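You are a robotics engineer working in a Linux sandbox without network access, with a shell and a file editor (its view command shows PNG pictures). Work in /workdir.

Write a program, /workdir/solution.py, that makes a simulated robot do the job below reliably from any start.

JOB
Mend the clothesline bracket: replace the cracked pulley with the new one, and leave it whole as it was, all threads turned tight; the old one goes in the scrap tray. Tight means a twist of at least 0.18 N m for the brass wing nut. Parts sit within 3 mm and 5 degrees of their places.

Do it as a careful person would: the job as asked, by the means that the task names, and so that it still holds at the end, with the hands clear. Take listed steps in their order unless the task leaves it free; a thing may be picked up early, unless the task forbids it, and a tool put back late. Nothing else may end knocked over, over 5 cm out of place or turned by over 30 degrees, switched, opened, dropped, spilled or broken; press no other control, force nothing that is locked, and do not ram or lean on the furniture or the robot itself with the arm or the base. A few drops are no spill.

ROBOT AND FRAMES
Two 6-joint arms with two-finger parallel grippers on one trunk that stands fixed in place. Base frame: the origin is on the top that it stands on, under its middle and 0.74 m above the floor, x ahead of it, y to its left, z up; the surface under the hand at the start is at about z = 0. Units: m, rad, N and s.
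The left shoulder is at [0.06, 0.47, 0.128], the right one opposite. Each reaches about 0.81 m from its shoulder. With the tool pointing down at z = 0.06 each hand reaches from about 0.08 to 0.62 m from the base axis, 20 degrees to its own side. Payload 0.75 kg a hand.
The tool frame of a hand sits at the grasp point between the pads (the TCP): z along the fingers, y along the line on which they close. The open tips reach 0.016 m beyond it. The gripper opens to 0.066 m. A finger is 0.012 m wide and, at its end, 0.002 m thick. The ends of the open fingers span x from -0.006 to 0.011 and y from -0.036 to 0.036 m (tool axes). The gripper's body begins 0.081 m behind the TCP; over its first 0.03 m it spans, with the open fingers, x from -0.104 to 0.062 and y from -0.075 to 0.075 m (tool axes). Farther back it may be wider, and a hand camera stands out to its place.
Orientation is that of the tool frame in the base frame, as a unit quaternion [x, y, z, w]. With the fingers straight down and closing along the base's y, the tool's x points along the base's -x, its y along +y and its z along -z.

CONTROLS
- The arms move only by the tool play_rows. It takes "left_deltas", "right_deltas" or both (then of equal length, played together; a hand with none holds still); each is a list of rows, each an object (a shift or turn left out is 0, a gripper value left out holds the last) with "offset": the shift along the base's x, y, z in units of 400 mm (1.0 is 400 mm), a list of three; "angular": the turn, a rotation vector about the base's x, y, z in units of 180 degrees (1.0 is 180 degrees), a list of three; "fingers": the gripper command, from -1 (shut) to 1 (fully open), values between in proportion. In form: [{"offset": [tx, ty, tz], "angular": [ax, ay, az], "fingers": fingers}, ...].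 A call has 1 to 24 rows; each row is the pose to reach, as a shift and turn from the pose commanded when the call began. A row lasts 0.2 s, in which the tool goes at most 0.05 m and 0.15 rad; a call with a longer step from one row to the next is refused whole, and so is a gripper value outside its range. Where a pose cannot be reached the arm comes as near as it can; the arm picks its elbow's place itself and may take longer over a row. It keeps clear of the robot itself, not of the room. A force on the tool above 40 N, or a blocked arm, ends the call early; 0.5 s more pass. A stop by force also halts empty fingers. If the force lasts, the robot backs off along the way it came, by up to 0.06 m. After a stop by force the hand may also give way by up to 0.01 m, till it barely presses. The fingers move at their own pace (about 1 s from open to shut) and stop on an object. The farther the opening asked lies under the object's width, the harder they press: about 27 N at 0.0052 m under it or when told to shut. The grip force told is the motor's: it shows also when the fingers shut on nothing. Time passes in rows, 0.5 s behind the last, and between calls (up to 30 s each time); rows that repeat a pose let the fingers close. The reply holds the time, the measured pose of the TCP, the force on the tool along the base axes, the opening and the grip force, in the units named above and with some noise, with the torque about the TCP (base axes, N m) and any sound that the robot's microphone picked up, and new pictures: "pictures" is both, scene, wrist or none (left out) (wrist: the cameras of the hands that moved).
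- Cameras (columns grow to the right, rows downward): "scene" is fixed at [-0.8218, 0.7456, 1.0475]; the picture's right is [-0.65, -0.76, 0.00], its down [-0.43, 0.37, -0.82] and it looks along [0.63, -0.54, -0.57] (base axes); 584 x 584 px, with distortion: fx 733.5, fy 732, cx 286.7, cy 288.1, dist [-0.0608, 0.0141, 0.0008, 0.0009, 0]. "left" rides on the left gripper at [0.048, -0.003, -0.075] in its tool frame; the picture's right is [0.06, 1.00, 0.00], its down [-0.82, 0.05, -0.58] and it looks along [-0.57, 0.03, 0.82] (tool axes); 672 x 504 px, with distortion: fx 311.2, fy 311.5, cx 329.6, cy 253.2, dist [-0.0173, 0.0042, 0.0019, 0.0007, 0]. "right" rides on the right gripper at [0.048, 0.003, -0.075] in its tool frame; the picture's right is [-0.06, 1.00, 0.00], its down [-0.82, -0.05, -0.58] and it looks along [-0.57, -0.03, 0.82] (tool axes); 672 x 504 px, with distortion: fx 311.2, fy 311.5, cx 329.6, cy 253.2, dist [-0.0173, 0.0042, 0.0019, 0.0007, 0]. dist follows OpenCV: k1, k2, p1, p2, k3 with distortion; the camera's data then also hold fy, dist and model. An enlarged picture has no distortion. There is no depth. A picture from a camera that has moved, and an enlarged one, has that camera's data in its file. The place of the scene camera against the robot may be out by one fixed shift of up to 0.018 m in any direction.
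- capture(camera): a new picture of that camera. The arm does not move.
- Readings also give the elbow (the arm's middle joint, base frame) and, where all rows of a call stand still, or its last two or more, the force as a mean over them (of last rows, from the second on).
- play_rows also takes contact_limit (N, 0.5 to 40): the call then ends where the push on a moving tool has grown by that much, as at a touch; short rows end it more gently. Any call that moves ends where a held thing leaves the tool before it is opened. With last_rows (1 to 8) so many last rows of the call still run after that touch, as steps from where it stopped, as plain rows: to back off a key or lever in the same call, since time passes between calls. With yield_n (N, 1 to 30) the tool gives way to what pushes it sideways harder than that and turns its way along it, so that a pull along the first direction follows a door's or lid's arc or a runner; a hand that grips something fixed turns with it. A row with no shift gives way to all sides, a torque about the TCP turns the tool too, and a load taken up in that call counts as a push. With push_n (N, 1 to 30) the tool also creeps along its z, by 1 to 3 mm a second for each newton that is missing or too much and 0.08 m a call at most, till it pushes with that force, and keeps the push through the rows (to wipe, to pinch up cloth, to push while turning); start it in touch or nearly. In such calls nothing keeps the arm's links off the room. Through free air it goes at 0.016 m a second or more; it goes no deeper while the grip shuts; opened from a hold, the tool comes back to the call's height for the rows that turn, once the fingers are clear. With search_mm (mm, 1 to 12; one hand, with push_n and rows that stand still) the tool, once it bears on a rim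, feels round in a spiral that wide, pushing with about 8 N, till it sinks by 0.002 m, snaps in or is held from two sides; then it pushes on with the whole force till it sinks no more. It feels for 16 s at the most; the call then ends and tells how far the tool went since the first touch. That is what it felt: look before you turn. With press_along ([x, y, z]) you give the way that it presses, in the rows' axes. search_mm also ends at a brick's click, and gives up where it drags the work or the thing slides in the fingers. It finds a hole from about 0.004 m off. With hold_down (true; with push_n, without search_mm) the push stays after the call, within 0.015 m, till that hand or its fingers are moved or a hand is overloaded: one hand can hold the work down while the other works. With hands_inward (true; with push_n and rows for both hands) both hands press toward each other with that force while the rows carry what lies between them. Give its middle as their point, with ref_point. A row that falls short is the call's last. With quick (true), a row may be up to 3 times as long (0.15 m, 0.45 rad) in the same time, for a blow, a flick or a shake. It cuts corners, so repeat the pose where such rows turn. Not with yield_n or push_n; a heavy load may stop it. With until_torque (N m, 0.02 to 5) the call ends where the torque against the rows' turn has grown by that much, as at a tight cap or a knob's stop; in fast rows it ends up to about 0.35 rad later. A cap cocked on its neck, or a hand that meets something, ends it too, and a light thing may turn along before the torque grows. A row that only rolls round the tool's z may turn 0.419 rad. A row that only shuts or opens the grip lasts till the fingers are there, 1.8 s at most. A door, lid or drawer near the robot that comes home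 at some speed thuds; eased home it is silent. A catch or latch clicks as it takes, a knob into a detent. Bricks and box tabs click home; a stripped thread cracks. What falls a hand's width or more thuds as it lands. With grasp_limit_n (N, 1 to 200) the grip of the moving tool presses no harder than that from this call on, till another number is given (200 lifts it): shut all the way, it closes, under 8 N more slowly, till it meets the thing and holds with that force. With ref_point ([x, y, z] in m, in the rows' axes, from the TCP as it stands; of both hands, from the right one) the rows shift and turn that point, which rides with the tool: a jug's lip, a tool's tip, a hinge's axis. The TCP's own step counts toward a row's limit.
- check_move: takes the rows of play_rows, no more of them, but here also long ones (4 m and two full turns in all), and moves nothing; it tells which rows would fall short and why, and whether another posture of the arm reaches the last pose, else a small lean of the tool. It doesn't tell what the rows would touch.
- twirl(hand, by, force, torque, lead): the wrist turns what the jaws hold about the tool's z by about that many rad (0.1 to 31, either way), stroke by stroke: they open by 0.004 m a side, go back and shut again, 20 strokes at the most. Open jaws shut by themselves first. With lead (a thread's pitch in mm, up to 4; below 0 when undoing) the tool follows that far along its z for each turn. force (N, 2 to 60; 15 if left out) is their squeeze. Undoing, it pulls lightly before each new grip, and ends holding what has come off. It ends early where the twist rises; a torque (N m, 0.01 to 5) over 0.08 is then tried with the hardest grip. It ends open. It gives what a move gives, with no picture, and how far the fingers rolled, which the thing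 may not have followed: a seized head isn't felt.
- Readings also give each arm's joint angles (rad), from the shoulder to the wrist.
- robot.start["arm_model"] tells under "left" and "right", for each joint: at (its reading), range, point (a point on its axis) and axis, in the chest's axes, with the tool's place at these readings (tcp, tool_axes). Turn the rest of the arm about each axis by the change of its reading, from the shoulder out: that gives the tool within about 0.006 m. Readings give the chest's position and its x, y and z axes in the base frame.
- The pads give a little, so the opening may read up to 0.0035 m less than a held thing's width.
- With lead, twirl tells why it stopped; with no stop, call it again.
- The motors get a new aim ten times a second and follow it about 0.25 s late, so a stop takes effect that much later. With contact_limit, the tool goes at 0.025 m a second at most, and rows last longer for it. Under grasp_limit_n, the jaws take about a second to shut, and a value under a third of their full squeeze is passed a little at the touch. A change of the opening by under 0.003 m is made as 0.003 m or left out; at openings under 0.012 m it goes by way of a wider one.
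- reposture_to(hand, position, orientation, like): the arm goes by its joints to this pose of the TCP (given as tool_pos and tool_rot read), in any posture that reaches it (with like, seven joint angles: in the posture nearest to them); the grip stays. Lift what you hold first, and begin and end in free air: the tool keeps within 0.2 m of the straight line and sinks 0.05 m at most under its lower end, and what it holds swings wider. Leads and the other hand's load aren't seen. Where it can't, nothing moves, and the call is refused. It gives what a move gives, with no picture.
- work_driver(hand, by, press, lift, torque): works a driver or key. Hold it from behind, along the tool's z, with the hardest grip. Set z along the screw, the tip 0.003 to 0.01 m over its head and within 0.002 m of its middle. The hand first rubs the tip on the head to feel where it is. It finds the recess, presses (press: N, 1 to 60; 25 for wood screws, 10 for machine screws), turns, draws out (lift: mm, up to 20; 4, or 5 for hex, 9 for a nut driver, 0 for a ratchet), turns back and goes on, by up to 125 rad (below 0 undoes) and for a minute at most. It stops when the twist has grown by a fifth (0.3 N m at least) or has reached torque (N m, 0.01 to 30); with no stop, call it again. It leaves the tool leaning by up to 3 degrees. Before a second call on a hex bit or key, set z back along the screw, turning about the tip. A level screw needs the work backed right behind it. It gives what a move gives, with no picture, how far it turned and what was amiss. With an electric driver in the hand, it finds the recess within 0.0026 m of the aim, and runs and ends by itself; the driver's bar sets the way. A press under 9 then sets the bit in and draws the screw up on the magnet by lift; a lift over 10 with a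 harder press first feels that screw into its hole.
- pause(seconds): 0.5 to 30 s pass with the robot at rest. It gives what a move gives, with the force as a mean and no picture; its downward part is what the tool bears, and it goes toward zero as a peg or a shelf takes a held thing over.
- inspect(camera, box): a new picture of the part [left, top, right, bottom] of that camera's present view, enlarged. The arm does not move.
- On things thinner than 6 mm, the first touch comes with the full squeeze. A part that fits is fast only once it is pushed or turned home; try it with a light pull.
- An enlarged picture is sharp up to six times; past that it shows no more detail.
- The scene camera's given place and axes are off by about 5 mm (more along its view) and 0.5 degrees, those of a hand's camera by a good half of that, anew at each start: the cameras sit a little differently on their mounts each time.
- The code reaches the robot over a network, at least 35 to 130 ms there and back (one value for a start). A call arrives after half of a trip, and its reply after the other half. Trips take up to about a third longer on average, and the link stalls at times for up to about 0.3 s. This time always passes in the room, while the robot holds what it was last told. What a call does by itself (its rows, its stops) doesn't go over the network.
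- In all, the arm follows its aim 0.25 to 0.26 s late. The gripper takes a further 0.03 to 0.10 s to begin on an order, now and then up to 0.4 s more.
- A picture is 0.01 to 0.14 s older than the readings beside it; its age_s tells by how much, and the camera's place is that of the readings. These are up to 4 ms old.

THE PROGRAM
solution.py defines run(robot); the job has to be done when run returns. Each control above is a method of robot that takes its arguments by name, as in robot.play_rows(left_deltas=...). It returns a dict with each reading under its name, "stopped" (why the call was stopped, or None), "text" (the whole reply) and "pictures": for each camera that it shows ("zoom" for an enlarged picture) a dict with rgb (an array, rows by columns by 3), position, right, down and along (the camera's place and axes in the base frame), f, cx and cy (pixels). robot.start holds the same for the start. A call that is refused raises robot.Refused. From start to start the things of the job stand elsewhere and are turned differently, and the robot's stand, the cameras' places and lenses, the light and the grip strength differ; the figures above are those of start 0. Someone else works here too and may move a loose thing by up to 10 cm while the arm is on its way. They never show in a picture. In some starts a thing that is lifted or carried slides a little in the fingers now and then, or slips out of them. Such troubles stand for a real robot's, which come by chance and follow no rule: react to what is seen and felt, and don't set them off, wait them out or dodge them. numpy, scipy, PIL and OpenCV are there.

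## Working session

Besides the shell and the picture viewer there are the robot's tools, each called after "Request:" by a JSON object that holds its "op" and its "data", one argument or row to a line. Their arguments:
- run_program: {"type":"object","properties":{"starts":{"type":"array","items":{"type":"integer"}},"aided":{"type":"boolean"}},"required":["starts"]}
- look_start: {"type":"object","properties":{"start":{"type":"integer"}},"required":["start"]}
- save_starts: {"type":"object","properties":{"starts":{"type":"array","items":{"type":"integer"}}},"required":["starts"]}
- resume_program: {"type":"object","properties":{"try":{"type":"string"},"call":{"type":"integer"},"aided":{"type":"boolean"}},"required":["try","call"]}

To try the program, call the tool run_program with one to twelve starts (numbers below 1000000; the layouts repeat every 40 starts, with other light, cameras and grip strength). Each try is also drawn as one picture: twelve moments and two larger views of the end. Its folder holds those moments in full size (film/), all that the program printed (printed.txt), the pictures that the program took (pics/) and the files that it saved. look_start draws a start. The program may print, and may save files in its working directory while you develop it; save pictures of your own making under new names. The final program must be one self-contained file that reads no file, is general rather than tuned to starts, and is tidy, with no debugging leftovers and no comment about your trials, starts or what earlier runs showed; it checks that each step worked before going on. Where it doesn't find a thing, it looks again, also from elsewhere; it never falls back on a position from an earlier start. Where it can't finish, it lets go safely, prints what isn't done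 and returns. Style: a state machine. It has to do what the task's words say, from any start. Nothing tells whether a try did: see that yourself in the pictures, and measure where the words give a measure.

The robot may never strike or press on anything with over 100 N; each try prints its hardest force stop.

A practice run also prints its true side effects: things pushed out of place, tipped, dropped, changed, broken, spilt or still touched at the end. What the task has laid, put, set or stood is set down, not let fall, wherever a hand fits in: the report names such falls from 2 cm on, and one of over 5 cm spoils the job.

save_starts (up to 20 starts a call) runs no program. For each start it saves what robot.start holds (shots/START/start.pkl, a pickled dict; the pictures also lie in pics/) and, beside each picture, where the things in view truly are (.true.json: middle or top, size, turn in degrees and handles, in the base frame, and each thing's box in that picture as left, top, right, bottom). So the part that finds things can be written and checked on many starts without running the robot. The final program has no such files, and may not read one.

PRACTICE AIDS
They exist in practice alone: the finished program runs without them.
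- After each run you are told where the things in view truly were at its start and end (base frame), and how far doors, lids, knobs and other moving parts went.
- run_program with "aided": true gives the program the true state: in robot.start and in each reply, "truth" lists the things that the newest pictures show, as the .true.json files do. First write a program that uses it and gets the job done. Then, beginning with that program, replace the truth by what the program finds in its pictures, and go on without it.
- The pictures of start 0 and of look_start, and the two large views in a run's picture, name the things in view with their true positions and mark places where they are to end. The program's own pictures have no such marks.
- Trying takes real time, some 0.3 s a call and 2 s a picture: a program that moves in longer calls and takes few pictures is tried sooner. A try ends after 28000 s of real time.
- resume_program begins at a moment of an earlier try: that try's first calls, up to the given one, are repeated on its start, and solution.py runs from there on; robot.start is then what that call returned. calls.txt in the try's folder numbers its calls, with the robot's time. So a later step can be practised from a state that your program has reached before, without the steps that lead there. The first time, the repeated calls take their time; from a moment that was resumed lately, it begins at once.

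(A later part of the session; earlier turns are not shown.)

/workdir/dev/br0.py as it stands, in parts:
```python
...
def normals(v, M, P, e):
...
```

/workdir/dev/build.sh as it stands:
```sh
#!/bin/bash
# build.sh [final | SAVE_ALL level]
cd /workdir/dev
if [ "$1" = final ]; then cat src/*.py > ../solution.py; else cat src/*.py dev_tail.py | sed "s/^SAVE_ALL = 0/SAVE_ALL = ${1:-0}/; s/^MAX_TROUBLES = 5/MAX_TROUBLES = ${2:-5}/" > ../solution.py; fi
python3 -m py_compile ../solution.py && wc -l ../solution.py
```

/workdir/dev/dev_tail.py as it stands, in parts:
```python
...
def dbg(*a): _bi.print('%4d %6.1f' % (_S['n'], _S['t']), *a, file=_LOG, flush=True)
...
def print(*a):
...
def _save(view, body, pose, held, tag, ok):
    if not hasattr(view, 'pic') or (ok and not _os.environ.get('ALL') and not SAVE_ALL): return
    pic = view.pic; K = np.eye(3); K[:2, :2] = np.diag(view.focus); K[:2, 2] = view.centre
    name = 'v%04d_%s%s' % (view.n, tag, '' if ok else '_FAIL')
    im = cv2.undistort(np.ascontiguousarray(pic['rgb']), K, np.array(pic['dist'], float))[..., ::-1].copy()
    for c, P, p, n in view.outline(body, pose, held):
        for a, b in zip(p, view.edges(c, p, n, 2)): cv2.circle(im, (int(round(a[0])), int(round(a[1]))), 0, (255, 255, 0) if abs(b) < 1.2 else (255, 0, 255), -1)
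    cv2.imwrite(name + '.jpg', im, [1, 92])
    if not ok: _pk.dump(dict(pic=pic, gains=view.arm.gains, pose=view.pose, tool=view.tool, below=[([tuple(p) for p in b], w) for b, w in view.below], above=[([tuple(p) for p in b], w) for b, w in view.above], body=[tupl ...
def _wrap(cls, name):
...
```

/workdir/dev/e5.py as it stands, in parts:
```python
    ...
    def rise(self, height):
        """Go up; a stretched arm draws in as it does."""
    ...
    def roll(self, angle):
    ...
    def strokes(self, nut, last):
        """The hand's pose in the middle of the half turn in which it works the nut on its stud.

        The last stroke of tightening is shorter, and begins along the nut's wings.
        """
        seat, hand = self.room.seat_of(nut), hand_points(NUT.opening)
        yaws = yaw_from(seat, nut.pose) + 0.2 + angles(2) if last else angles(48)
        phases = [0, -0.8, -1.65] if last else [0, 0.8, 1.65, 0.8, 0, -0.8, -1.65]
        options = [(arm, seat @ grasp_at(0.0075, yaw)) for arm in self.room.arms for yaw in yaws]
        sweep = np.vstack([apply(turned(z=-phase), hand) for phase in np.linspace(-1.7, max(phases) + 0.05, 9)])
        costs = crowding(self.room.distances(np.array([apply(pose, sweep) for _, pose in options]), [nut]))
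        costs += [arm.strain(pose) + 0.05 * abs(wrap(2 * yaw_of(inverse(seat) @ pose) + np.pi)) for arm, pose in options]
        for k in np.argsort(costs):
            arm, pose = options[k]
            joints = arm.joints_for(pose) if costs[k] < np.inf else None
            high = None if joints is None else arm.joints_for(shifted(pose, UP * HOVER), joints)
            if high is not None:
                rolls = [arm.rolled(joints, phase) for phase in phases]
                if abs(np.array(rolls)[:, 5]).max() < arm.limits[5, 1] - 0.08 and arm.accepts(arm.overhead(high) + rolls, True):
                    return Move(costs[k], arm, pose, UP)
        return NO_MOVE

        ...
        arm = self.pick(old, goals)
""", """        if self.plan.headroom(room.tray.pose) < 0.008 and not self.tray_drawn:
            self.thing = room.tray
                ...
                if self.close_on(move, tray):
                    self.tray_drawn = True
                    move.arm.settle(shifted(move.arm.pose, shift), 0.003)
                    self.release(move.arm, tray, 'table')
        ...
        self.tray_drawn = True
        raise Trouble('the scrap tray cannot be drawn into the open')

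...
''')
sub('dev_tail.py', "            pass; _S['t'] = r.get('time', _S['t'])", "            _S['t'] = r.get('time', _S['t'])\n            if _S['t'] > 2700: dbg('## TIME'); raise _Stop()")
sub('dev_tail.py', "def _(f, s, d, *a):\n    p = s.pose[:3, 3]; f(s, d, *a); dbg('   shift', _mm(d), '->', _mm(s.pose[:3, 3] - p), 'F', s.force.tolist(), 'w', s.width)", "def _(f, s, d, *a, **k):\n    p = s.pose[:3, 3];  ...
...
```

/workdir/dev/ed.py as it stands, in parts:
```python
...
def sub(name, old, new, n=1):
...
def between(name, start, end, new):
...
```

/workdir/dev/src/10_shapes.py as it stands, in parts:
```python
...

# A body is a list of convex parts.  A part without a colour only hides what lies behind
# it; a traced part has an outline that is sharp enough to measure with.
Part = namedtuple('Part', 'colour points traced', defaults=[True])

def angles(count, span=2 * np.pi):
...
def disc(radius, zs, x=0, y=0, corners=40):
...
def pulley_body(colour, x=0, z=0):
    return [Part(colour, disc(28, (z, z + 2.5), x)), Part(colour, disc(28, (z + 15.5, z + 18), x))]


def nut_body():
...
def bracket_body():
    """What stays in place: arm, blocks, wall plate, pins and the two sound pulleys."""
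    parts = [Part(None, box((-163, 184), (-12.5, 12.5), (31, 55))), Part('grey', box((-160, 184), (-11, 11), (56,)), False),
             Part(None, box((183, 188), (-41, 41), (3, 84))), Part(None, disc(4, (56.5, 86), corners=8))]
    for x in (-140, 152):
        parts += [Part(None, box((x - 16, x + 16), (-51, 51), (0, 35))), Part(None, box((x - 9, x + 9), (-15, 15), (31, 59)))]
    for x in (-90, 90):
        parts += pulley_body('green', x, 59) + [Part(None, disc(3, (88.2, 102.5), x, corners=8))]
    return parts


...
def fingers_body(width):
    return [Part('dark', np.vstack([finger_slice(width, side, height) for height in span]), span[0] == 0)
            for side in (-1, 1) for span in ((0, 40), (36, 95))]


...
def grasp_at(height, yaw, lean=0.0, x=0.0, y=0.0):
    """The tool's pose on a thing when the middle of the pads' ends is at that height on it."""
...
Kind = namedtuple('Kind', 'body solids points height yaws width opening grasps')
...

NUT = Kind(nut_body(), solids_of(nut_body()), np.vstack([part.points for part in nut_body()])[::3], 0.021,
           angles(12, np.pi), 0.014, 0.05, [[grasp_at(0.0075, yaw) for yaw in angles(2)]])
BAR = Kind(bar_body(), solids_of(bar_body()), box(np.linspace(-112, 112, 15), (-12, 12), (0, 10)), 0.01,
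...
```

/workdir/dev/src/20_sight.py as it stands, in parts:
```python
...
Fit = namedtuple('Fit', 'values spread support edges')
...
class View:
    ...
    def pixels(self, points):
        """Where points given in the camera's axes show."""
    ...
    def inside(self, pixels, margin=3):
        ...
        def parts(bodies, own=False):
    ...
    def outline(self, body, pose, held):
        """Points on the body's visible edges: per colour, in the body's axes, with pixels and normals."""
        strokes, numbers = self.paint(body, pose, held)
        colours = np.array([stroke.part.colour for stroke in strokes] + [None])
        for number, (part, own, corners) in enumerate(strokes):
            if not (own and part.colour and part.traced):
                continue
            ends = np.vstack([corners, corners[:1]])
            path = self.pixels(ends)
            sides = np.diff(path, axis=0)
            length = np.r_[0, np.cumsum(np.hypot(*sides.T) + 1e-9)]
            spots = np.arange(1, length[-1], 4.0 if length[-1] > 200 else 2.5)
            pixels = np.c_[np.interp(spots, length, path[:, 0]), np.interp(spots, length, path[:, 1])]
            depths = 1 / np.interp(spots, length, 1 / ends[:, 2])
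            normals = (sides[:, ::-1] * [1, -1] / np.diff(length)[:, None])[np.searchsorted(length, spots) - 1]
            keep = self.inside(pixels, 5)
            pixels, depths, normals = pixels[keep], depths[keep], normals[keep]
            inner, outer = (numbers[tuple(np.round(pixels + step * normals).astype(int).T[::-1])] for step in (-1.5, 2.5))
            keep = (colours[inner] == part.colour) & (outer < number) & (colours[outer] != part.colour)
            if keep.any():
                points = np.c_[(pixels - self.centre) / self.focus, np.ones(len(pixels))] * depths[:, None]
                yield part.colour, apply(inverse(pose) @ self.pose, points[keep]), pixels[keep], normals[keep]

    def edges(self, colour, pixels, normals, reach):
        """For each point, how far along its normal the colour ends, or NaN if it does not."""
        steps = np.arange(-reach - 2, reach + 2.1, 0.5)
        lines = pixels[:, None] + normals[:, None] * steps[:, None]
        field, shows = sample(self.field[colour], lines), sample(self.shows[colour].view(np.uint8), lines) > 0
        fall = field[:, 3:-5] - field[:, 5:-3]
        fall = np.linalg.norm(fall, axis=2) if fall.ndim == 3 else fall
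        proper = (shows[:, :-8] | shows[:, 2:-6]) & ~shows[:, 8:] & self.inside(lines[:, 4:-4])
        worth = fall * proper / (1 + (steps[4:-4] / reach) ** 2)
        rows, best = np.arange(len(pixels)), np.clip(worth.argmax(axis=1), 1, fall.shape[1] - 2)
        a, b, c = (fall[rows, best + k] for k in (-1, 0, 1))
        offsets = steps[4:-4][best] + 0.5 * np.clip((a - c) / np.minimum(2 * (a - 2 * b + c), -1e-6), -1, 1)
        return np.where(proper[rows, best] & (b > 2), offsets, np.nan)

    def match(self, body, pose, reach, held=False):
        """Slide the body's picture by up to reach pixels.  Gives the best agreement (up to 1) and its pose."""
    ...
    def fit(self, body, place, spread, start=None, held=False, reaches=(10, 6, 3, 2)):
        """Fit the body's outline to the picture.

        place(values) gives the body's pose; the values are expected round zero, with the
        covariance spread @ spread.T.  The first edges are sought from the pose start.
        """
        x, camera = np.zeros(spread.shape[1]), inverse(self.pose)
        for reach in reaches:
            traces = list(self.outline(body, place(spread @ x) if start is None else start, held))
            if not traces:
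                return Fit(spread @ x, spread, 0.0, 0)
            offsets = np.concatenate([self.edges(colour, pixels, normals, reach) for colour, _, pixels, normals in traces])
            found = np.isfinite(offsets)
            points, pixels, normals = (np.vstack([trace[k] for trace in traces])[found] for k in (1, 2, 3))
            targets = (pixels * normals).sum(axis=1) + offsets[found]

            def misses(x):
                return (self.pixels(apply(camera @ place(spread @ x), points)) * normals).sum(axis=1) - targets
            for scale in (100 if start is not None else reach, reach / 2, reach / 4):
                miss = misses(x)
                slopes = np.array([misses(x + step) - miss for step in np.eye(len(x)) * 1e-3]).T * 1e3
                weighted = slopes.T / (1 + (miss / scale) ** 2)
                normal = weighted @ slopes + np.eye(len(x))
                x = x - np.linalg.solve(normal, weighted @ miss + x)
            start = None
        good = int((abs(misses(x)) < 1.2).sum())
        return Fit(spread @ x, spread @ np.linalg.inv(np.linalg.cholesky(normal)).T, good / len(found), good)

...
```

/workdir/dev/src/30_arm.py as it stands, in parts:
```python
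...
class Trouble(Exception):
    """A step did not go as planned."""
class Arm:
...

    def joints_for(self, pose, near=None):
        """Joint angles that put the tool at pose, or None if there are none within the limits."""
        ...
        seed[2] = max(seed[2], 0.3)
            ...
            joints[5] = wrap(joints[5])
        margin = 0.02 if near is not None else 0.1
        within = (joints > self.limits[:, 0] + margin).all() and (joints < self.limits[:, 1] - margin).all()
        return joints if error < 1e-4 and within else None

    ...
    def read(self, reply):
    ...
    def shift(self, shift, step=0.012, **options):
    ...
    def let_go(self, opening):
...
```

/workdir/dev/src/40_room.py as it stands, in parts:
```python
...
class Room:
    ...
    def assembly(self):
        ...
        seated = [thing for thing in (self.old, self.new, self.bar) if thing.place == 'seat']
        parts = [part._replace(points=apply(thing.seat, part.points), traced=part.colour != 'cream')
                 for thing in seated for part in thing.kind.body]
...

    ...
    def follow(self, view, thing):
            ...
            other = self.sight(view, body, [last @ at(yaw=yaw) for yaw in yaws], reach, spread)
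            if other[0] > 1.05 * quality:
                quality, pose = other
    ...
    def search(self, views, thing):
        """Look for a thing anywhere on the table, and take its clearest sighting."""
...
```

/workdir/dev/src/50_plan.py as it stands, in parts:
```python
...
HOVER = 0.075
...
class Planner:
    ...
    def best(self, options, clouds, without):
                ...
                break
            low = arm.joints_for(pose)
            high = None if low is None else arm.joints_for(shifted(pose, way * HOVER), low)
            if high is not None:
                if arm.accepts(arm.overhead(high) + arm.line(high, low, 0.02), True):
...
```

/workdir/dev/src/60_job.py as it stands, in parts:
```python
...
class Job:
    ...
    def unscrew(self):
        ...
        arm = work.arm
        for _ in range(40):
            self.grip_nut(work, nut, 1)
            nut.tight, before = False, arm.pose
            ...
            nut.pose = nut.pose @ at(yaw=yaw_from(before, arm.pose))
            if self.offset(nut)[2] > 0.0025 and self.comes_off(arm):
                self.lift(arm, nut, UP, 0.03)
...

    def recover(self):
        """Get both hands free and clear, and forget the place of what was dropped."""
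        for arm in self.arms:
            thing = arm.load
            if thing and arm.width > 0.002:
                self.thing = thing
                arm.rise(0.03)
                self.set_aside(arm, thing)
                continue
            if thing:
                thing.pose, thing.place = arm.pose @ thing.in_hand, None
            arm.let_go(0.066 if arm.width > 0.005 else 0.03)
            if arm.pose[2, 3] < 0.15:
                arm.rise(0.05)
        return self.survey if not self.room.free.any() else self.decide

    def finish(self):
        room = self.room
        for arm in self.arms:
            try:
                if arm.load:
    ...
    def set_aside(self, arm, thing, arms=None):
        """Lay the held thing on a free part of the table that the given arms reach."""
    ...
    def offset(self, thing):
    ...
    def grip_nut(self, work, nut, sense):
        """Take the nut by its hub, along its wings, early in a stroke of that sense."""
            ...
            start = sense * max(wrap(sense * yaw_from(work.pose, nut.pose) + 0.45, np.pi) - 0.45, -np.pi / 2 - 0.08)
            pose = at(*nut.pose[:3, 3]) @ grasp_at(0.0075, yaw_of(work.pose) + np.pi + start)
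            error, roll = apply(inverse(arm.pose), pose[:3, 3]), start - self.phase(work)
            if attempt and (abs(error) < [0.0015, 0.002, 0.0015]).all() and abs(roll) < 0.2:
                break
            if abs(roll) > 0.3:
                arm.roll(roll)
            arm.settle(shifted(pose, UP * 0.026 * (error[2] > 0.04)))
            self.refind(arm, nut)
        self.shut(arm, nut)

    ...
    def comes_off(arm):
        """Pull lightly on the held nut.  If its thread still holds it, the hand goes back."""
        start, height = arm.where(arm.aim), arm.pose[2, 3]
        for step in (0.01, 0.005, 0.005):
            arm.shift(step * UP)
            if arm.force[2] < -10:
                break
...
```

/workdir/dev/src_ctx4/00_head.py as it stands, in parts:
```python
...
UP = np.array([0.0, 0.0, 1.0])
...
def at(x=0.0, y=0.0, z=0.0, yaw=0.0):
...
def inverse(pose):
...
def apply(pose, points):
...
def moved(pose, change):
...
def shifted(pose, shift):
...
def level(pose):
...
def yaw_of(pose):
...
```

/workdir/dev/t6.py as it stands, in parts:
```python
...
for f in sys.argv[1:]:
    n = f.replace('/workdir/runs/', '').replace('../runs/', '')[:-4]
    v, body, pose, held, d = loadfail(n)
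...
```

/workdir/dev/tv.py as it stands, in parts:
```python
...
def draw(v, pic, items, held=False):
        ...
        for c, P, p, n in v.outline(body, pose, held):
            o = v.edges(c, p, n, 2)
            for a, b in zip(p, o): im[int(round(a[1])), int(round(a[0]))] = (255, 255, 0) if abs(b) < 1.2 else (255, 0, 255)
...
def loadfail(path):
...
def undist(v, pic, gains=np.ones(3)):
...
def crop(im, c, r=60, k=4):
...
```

View /workdir/pics/v.png

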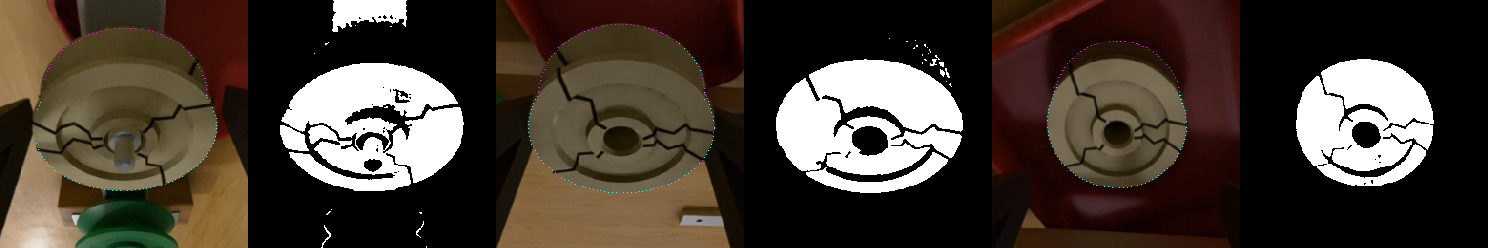

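```bash
cd /workdir/dev; cat > t9.py <<'E'
exec(open('tv.py').read())
rows=[]
for n in sys.argv[1:]:
    v, body, pose, held, d = loadfail(n)
    s, p = v.match(body, pose if held else level(pose), 40, held)
    c = v.pixels(apply(inverse(v.pose) @ p, [0, 0, 0.01]))
    im = cv2.GaussianBlur(undist(v, v.pic).astype(np.float32) * d['gains'].astype(np.float32), (0, 0), 0.8); r, g, b = cv2.split(im)
    N = lambda a, lo, hi: np.dstack([np.clip((a - lo) / (hi - lo) * 255, 0, 255).astype(np.uint8)] * 3)
    t = [np.clip(im[..., ::-1], 0, 255).astype(np.uint8), N(b - 0.7 * g + 17, -40, 30), N((b + 4) / (g + 1), 0, 0.8), N((b + 20) / (g + 20), 0.2, 0.9), N(b-0.6*g, -45, 15), np.dstack([v.shows['brass'] * np.uint8(255)] * 3)]
    rows.append(np.hstack([crop(x, c, 62, 2) for x in t]))
cv2.imwrite('../pics/v.png', np.vstack(rows))
E
ls ../runs/025*/*hold_FAIL.pkl | sed 's/..\/runs\///' | tr '\n' ' '; python3 t9.py 026_start105/v0158_follow_FAIL 026_start105/v0543_follow_FAIL 026_start112/v0275_hold_FAIL $(ls ../runs/025_start{43,62,66}/*hold_FAIL.pkl | sed 's/..\/runs\///; s/.pkl//' | awk -F/ '!s[$1]++')
```

```text
025_start43/v0286_hold_FAIL.pkl 025_start53/v0291_hold_FAIL.pkl 025_start62/v0151_hold_FAIL.pkl 025_start62/v0300_hold_FAIL.pkl 025_start62/v0498_hold_FAIL.pkl 025_start62/v0550_hold_FAIL.pkl 025_start66/v0160_hold_FAIL.pkl 025_start66/v0287_hold_FAIL.pkl 025_start67/v0151_hold_FAIL.pkl 
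```

View /workdir/pics/v.png

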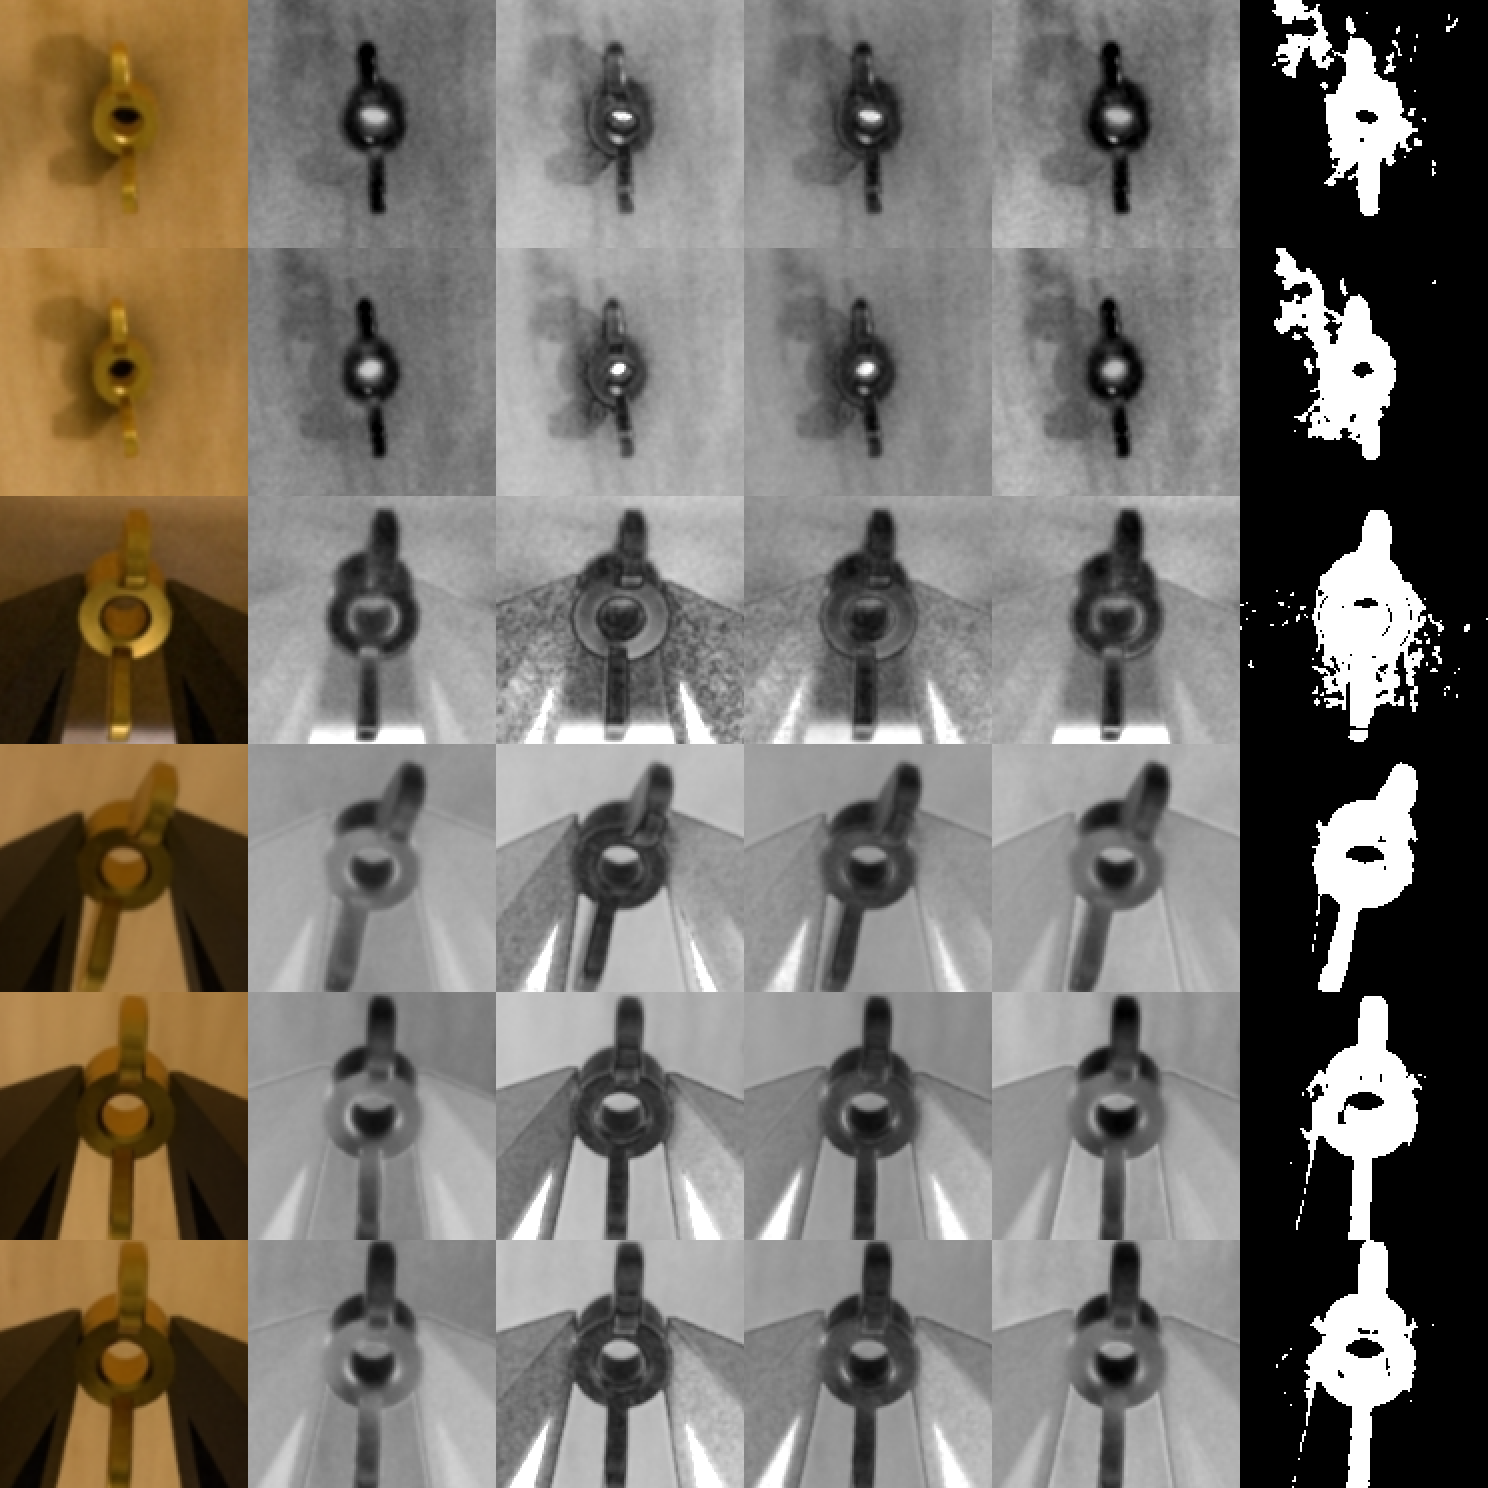

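```bash
cd /workdir/dev; cp -r src src_ctx6a; cat ed.py; cat > e16.py <<'E'
from ed import *
# faint parts
sub('shapes', """# A body is a list of convex parts.  A part without a colour only hides what lies behind
# it; a traced part has an outline that is sharp enough to measure with.
Part = namedtuple('Part', 'colour points traced', defaults=[True])""",
"""# A body is a list of convex parts.  A part without a colour only hides what lies behind
# it.  Its weight tells how surely its outline shows; at 0 the outline is not used.
Part = namedtuple('Part', 'colour points weight', defaults=[1])""")
sub('shapes', "[Part(colour, disc(28, (z, z + 2.5), x)), Part(", "[Part(colour, disc(28, (z, z + 2.5), x), 0.3), Part(")
sub('shapes', "(-11, 11), (56,)), False),", "(-11, 11), (56,)), 0),")
sub('shapes', "for height in span]), span[0] == 0)", "for height in span]), int(span[0] == 0))")
sub('sight', '''"""Points on the body's visible edges: per colour, in the body's axes, with pixels and normals."""''', '''"""Points on the body's visible edges: per part, in the body's axes, with pixels and normals."""''')
sub('sight', "part.colour and part.traced", "part.colour and part.weight")
sub('sight', "yield part.colour, apply(", "yield part, apply(")
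sub('sight', "self.edges(colour, pixels, normals, reach) for colour, _, pixels, normals in traces", "self.edges(part.colour, pixels, normals, reach) for part, _, pixels, normals in traces")
sub('sight', """        good = int((abs(misses(x)) < 1.2).sum())
        return Fit(spread @ x, spread @ np.linalg.inv(np.linalg.cholesky(normal)).T, good / len(found), good)""",
"""        good, weights = abs(misses(x)) < 1.2, np.concatenate([[part.weight] * len(points) for part, points, _, _ in traces])
        return Fit(spread @ x, spread @ np.linalg.inv(np.linalg.cholesky(normal)).T, weights[found] @ good / weights.sum(), good.sum())""")
sub('sight', """        proper = (shows[:, :-8] | shows[:, 2:-6]) & ~shows[:, 8:] & self.inside(lines[:, 4:-4])""",
"""        # Shadows on the table may pass for brass, so there a steep fall is enough.
        ends = ~shows[:, 8:] | (colour == 'brass') & (fall > 3)
        proper = (shows[:, :-8] | shows[:, 2:-6]) & ends & self.inside(lines[:, 4:-4])""")
sub('room', "traced=part.colour != 'cream')", "weight=part.weight * (part.colour != 'cream'))")
sub('dev_tail.py', "view.edges(c, p, n, 2)", "view.edges(c.colour, p, n, 2)")
sub('tv.py', "v.edges(c, p, n, 2)", "v.edges(c.colour, p, n, 2)")
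E
python3 e16.py; cat > t10.py <<'E'
exec(open('tv.py').read())
for f in sorted(glob.glob('/workdir/runs/02[56]*/*_FAIL.pkl')):
    n = f[len('/workdir/runs/'):-4]
    if 'search' in n: continue
    v, body, pose, held, d = loadfail(n)
    if body[0].colour in ('cream','green'): body = [body[0]._replace(weight=0.3), body[1]]
    s, p = v.match(body, pose if held else level(pose), 40, held)
    fit = v.fit(body, lambda x: moved(p, x), np.diag((0.01, 0.01, 0.004, 0.02, 0.02, 0.3)), None, held)
    print(n, body[-1].colour, '%.2f %.2f %d' % (s, fit.support, fit.edges))
E
python3 t10.py | cut -c5- | column -c 200
```

```text
# tiny edit helper: sub(file, old, new), between(file, start, end, new)
def _f(name):
    import glob; return glob.glob(f'/workdir/dev/src/*{name}*.py')[0] if '.' not in name else '/workdir/dev/' + name
def sub(name, old, new, n=1):
    s = open(_f(name)).read(); assert s.count(old) >= 1 and (n == 0 or s.count(old) == n), (s.count(old), old[:80]); open(_f(name), 'w').write(s.replace(old, new))
def between(name, start, end, new):
    s = open(_f(name)).read(); assert s.count(start) == 1, (s.count(start), start); a = s.index(start); b = s.index(end, a + 1) if end else len(s); open(_f(name), 'w').write(s[:a] + new + s[b:])bash: column: command not found
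```

```bash
cd /workdir/dev; python3 t10.py | cut -c10- | sed 's/_FAIL//' | paste - - - ; python3 - <<'E'
import re,glob,numpy as np
for f in sorted(glob.glob('/workdir/runs/02[3-6]_start*/dbg.txt')):
    last=None;t0=0
    for l in open(f):
        if '##' in l: last=None
        m=re.search(r'^ *(\d+) +([\d.]+) +hold (.*?) True .*?\] \[(.*?)\] y(\S+) t(\S+)',l)
        if m:
            p=np.array(eval(m[4])); t=float(m[6]); T=float(m[2])
            if last is None: t0=T;k=0
            elif np.linalg.norm(p-last[0])>2.0 or abs(t-last[1])>5: print(f.split('/')[-2],m[1],m[3][:8],'between %.0f and %.0f s after lift'%(last[2]-t0,T-t0),(p-last[0]).round(1),round(t-last[1]))
            last=p,t,T
E
```

```text
43/v0286_hold brass 0.78 0.01 107	52/v0455_follow hole 0.49 0.01 112	53/v0291_hold brass 0.82 0.01 91
61/v0381_follow green 0.00 0.00 0	62/v0151_hold brass 0.79 0.01 114	62/v0300_hold brass 0.79 0.01 105
62/v0498_hold brass 0.77 0.01 108	62/v0550_hold brass 0.78 0.01 115	66/v0160_hold brass 0.79 0.01 115
66/v0287_hold brass 0.79 0.01 104	66/v0436_follow green 0.52 0.28 45	66/v0443_follow green 0.74 0.28 35
66/v0447_follow green 0.48 0.09 8	66/v0466_follow green 0.54 0.38 55	66/v0473_follow green 0.74 0.32 42
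66/v0477_follow green 0.50 0.11 13	66/v0495_follow green 0.57 0.41 56	66/v0502_follow green 0.74 0.32 43
66/v0506_follow green 0.53 0.06 8	66/v0525_follow green 0.61 0.46 60	66/v0532_follow green 0.75 0.30 40
66/v0536_follow green 0.53 0.04 6	66/v0554_follow green 0.63 0.42 56	66/v0561_follow green 0.76 0.33 43
66/v0565_follow green 0.54 0.04 6	66/v0583_follow green 0.73 0.25 37	67/v0151_hold brass 0.79 0.01 101
105/v0158_follow brass 0.64 0.01 80	105/v0479_follow brass 0.62 0.01 64	105/v0531_follow brass 0.00 0.00 0
105/v0538_follow brass 0.28 0.02 1	105/v0543_follow brass 0.57 0.01 72	105/v0550_follow brass 0.70 0.02 46
105/v0559_follow brass 0.61 0.01 73	105/v0566_follow brass 0.67 0.02 49	105/v0575_follow brass 0.51 0.01 74
105/v0582_follow brass 0.66 0.02 46	105/v0591_follow brass 0.58 0.01 71	112/v0275_hold brass 0.63 0.01 99
112/v0391_follow green -0.00 0.00 0	114/v0371_follow cream 0.59 0.75 73	114/v0440_hold cream 0.66 0.78 89
114/v0450_follow cream 0.72 0.85 80	114/v0635_follow brass 0.00 0.00 0	114/v0642_follow brass 0.00 0.00 0
023_start0 575 wing nut between 28 and 39 s after lift [ 6.   1.1 -9.3] 29
023_start0 577 wing nut between 39 and 57 s after lift [-1.3 -0.3  5. ] 2
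023_start0 792 wing nut between 25 and 44 s after lift [-2.2 -0.1 -0.9] 10
025_start40 265 wing nut between 0 and 6 s after lift [-0.2 -0.3  2.1] 0
025_start40 294 keeper b between 0 and 9 s after lift [-0.2  0.   2.7] 0
025_start40 385 new pull between 27 and 48 s after lift [-0.5  0.1 -4.3] 1
025_start43 458 keeper b between 50 and 58 s after lift [-0.9  0.   0.3] 7
025_start43 460 keeper b between 58 and 67 s after lift [ 1.   0.  -0.5] -6
025_start52 489 keeper b between 20 and 36 s after lift [-10.4  -0.1   0.1] 6
025_start52 494 keeper b between 36 and 49 s after lift [-3.7  0.2  3.8] 8
025_start52 497 keeper b between 49 and 57 s after lift [14.3 -0.1 -3.3] 0
025_start52 507 keeper b between 79 and 98 s after lift [ 1.3  0.  -0.9] 7
025_start52 512 keeper b between 98 and 111 s after lift [0.5 0.  0.2] 5
025_start52 516 keeper b between 111 and 122 s after lift [ 21.6   0.3 -11.2] 0
025_start63 576 keeper b between 48 and 58 s after lift [-0.8  0.  -0.5] 6
025_start63 578 keeper b between 58 and 68 s after lift [ 0.6  0.  -0.1] -6
025_start66 318 keeper b between 0 and 8 s after lift [-0.   0.   2.5] 0
025_start67 417 new pull between 48 and 69 s after lift [-1.   0.1 -2.1] 4
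026_start112 437 new pull between 41 and 54 s after lift [ 0.7  0.  -0.5] 6
026_start112 475 keeper b between 24 and 29 s after lift [-0.2 -0.1 -0.3] 6
026_start112 554 wing nut between 0 and 7 s after lift [-1.2  0.   2.8] -1
026_start98 451 keeper b between 0 and 5 s after lift [0.1 0.  3.5] 0
```

```bash
cd /workdir/dev; python3 - <<'E'
from ed import *
sub('sight', "weights[found] @ good / weights.sum()", "weights[found][good].sum() / weights.sum()")
E
python3 t10.py | cut -c10- | sed 's/_FAIL//' | grep -v green | paste - - - ; R=../runs/025_start; python3 mont.py ../pics/m.png 3 0.75 ${R}66/v0436_follow_FAIL.jpg ${R}66/v0443_follow_FAIL.jpg ${R}52/v0455_follow_FAIL.jpg; awk '$1>=405 && $1<=437' ${R}66/dbg.txt | grep -v ' align ' | cut -c1-210
```

```text
43/v0286_hold brass 0.78 0.89 107	52/v0455_follow hole 0.49 0.61 112	53/v0291_hold brass 0.82 0.78 91
62/v0151_hold brass 0.79 0.92 114	62/v0300_hold brass 0.79 0.86 105	62/v0498_hold brass 0.77 0.87 108
62/v0550_hold brass 0.78 0.94 115	66/v0160_hold brass 0.79 0.91 115	66/v0287_hold brass 0.79 0.84 104
67/v0151_hold brass 0.79 0.89 101	105/v0158_follow brass 0.64 0.98 80	105/v0479_follow brass 0.62 0.91 64
105/v0531_follow brass 0.00 0.00 0	105/v0538_follow brass 0.28 0.02 1	105/v0543_follow brass 0.57 0.94 72
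105/v0550_follow brass 0.70 0.92 46	105/v0559_follow brass 0.61 1.00 73	105/v0566_follow brass 0.67 0.94 49
105/v0575_follow brass 0.51 0.99 74	105/v0582_follow brass 0.66 0.94 46	105/v0591_follow brass 0.58 0.96 71
112/v0275_hold brass 0.63 0.88 99	114/v0371_follow cream 0.59 0.75 73	114/v0440_hold cream 0.66 0.78 89
114/v0450_follow cream 0.72 0.85 80	114/v0635_follow brass 0.00 0.00 0	114/v0642_follow brass 0.00 0.00 0
 405  801.4   follow new pulley True ['0.97/152', '0.97/152'] [240.1, 62.8, -0.8] y2 t0.6 d [-0.1, -0.1, -0.1] tool [2.0, 0.7, 18.2] TRUE [228.0, 64.0, 9.0] y-143 t0 err [12.2, -1.1, -0.8]
 407  806.0    shift [0.0, 0.0, 50.0] -> [0.4, 0.8, 42.0] F [0.3, -0.7, -3.6] w 0.0547
 408  806.0   hold new pulley True ['0.86/150'] [1.6, 0.1, 18.2] y180 t0.5 w 0.0547 at [240.8, 63.9, 41.8] y2 t1.1 TRUE [228.0, 64.0, 52.0] y-143 t1 err [12.9, -0.2, -1.2]
 409  806.0  plan put left 0.27 [117.0, 55.6, 77.2] y-91 t0.5 [0. 0. 1.] 0.2s
 410  806.0   route left [[242, 63, 150], [117, 56, 150], [117, 56, 134]] 1.5s
 414  813.5   hold new pulley True ['0.80/124'] [1.6, 0.1, 18.4] y180 t1.2 w 0.0547 at [120.9, 47.4, 121.3] y89 t3.0 TRUE [109.0, 49.0, 130.0] y-57 t3 err [11.7, -1.9, 0.3]
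 414  813.5    offset [4.1, -6.4, 62.3]
 417  825.4    settle 3 [117.1, 55.8, 110.3] y-92 t1.2 [0.3, 0.1, -1.6] F [1.0, -4.3, 0.5]
 418  825.4   hold new pulley True ['0.82/129'] [1.6, 0.1, 18.4] y179 t1.1 w 0.0547 at [116.4, 51.7, 91.5] y89 t0.3 TRUE [105.0, 54.0, 99.0] y-57 t1 err [11.4, -2.3, 1.5]
 418  825.4    offset [-0.5, -2.0, 32.5]
 420  833.3    settle 2 [117.1, 55.6, 110.3] y-92 t1.1 [0.5, -0.2, -0.3] F [0.2, -1.2, -1.1]
 421  833.3   hold new pulley True ['0.83/130'] [1.6, 0.1, 18.3] y179 t0.9 w 0.0547 at [117.0, 52.2, 91.7] y89 t0.2 TRUE [106.0, 55.0, 99.0] y-57 t1 err [11.0, -2.8, 1.7]
 421  833.3    offset [0.1, -1.5, 32.7]
 424  844.5    settle 3 [117.0, 55.6, 110.3] y-92 t0.9 [-0.9, 0.4, -0.9] F [-0.3, -0.2, -1.5]
 425  844.5   hold new pulley True ['0.81/126'] [1.7, 0.1, 18.3] y179 t0.7 w 0.0547 at [115.3, 53.0, 91.1] y89 t0.1 TRUE [104.0, 56.0, 99.0] y-57 t2 err [11.3, -3.0, 1.1]
 425  844.5    offset [-1.5, -0.7, 32.1]
 428  855.6    settle 3 [117.0, 55.5, 110.3] y-92 t0.7 [-0.2, -0.4, -0.8] F [0.2, -4.1, -0.7]
 429  855.6   hold new pulley True ['0.81/127'] [1.6, 0.1, 18.4] y179 t1.0 w 0.0547 at [116.1, 51.6, 90.9] y89 t0.3 TRUE [105.0, 54.0, 98.0] y-57 t1 err [11.1, -2.4, 1.9]
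 429  855.6    offset [-0.7, -2.0, 31.9]
 430  860.6    play left 2 {'push_n': 8, 'search_mm': 4} [112.5, 66.3, 80.0] F [-0.8, -0.5, 2.2] Tz 0.03 w 0.0547 ['the left tool went since the first touch: [-0.0001, 0.0001, -0.0163]', 'stopped in row 2 (left
 431  860.6   hold new pulley True ['0.88/154'] [1.6, 0.1, 18.2] y179 t0.8 w 0.0547 at [116.4, 50.6, 60.1] y89 t0.7 TRUE [105.0, 54.0, 68.0] y-57 t1 err [11.4, -3.3, 1.1]
 431  860.6    offset [-0.5, -3.0, 1.1]
 432  878.6    play left 2 {'push_n': 8, 'search_mm': 4} [113.0, 67.1, 78.8] F [-8.4, 9.4, 12.5] Tz 0.05 w 0.0546 ['the left tool went since the first touch: [0.0008, 0.001, -0.0008]']
 433  878.6   hold new pulley True ['0.87/154'] [1.5, 0.1, 17.4] y180 t2.1 w 0.0546 at [116.7, 51.3, 59.7] y87 t0.6 TRUE [106.0, 55.0, 68.0] y-57 t1 err [10.7, -3.6, 0.7]
 433  878.6    offset [0.1, -2.1, 0.7]
 435  882.3    shift [0.0, 0.0, 55.0] -> [7.5, 1.8, 42.7] F [-1.8, 0.4, -3.8] w 0.0658
 436  882.3   follow new pulley False ['0.39/55', '0.30/45', '0.30/45'] [117.4, 52.8, 60.1] y87 t0.6 d [0.0, 0.0, 0.0] tool [3.7, 11.7, 52.3] TRUE [111.0, 55.0, 88.0] y-67 t43 err [6.4, -2.1, -18.9]
 436  882.3 ## mount: the new pulley is not where it was
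```

View /workdir/pics/m.png

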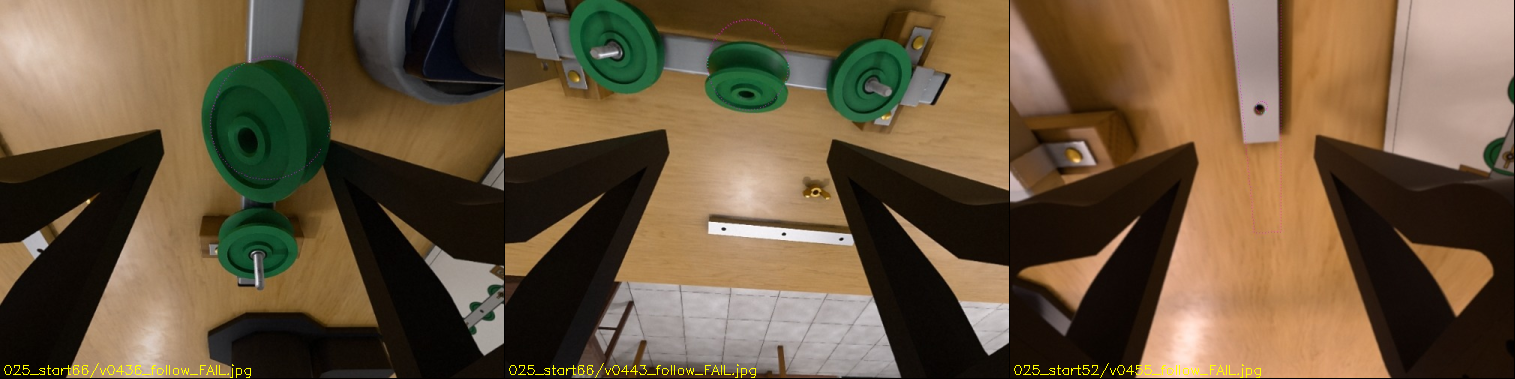

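```bash
cd /workdir/dev; cat > e17.py <<'E'
from ed import *
sub('shapes', "[[grasp_at(0.0075, yaw) for yaw in angles(2)]])", "[[grasp_at(HUB, yaw) for yaw in angles(2)]])")
sub('shapes', "NUT = Kind(nut_body()", "HUB = 0.008     # the height at which a wing nut is held\nNUT = Kind(nut_body()")
sub('plan', "grasp_at(0.0075, yaw)", "grasp_at(HUB, yaw)")
sub('arm', "def joints_for(self, pose, near=None):", "def joints_for(self, pose, near=None, margin=0.02):")
sub('arm', "        margin = 0.02 if near is not None else 0.1\n", "")
sub('plan', """            low = arm.joints_for(pose)
            high = None if low is None else arm.joints_for(shifted(pose, way * HOVER), low)
""", """            low = arm.joints_for(pose, None, 0.1)
            high = None if low is None else arm.joints_for(shifted(pose, way * HOVER), low, 0.06)
""")
sub('plan', """arm.joints_for(pose) if costs[k] < np.inf else None
            high = None if joints is None else arm.joints_for(shifted(pose, UP * HOVER), joints)""",
"""arm.joints_for(pose, None, 0.1) if costs[k] < np.inf else None
            high = None if joints is None else arm.joints_for(shifted(pose, UP * HOVER), joints, 0.06)""")
sub('room', "other[0] > 1.05 * quality", "other[0] > 1.25 * quality")
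sub('job', """        for _ in range(40):
            self.grip_nut(work, nut, 1)""", """        for stroke in range(40):
            self.grip_nut(work, nut, 1)""")
sub('job', "if self.offset(nut)[2] > 0.0025 and self.comes_off(arm):", "if (stroke >= 12 or self.offset(nut)[2] > 0.004) and self.comes_off(arm):")
sub('job', """        for step in (0.01, 0.005, 0.005):
            arm.shift(step * UP)
            if arm.force[2] < -10:""", """        for step in (0.007, 0.004, 0.004, 0.004, 0.004):
            arm.shift(step * UP)
            if arm.force[2] < -8:""")
sub('job', """            pose = at(*nut.pose[:3, 3]) @ grasp_at(0.0075, yaw_of(work.pose) + np.pi + start)
""", """            pose = at(*nut.pose[:3, 3]) @ grasp_at(HUB + max(-self.offset(nut)[2], 0), yaw_of(work.pose) + np.pi + start)
""")
sub('job', """            if abs(roll) > 0.3:
                arm.roll(roll)
""", """            if abs(roll) > 0.3:
                if error[2] < 0.02:
                    arm.shift(0.028 * UP, 0.03)
                arm.roll(roll)
""")
sub('job', "< 0.008 and not self.tray_drawn:", "< 0.008 and not self.tray_drawn and self.troubles['free_tray', room.tray] < 2:")
sub('job', """        self.tray_drawn = True
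        raise Trouble('the scrap tray cannot""", """        raise Trouble('the scrap tray cannot""")
between('job', "    def recover(self):", "    def finish(self):", '''    def recover(self):
        """Get both hands free and clear, and forget the place of the loose thing that gave trouble."""
        for arm in self.arms:
            thing = arm.load
            if thing and arm.width > 0.002:
                self.thing = thing
                arm.rise(0.03)
                self.set_aside(arm, thing)
                continue
            if thing:
                thing.pose, thing.place = arm.pose @ thing.in_hand, None
            if arm.pose[2, 3] < 0.15:
                arm.let_go(self.thing.kind.opening if self.thing else 0.066)
                arm.rise(0.05)
            arm.load = None
        if self.thing and self.thing.place in ('table', 'astray'):
            self.thing.place = None
        return self.survey if not self.room.free.any() else self.decide

''')
sub('dev_tail.py', "    if not ok: _pk.dump(dict(pic=pic,", "    _pk.dump(dict(pic=pic if not ok else None,")
E
python3 e17.py; ./build.sh 1 6
```

```text
1655 ../solution.py
```

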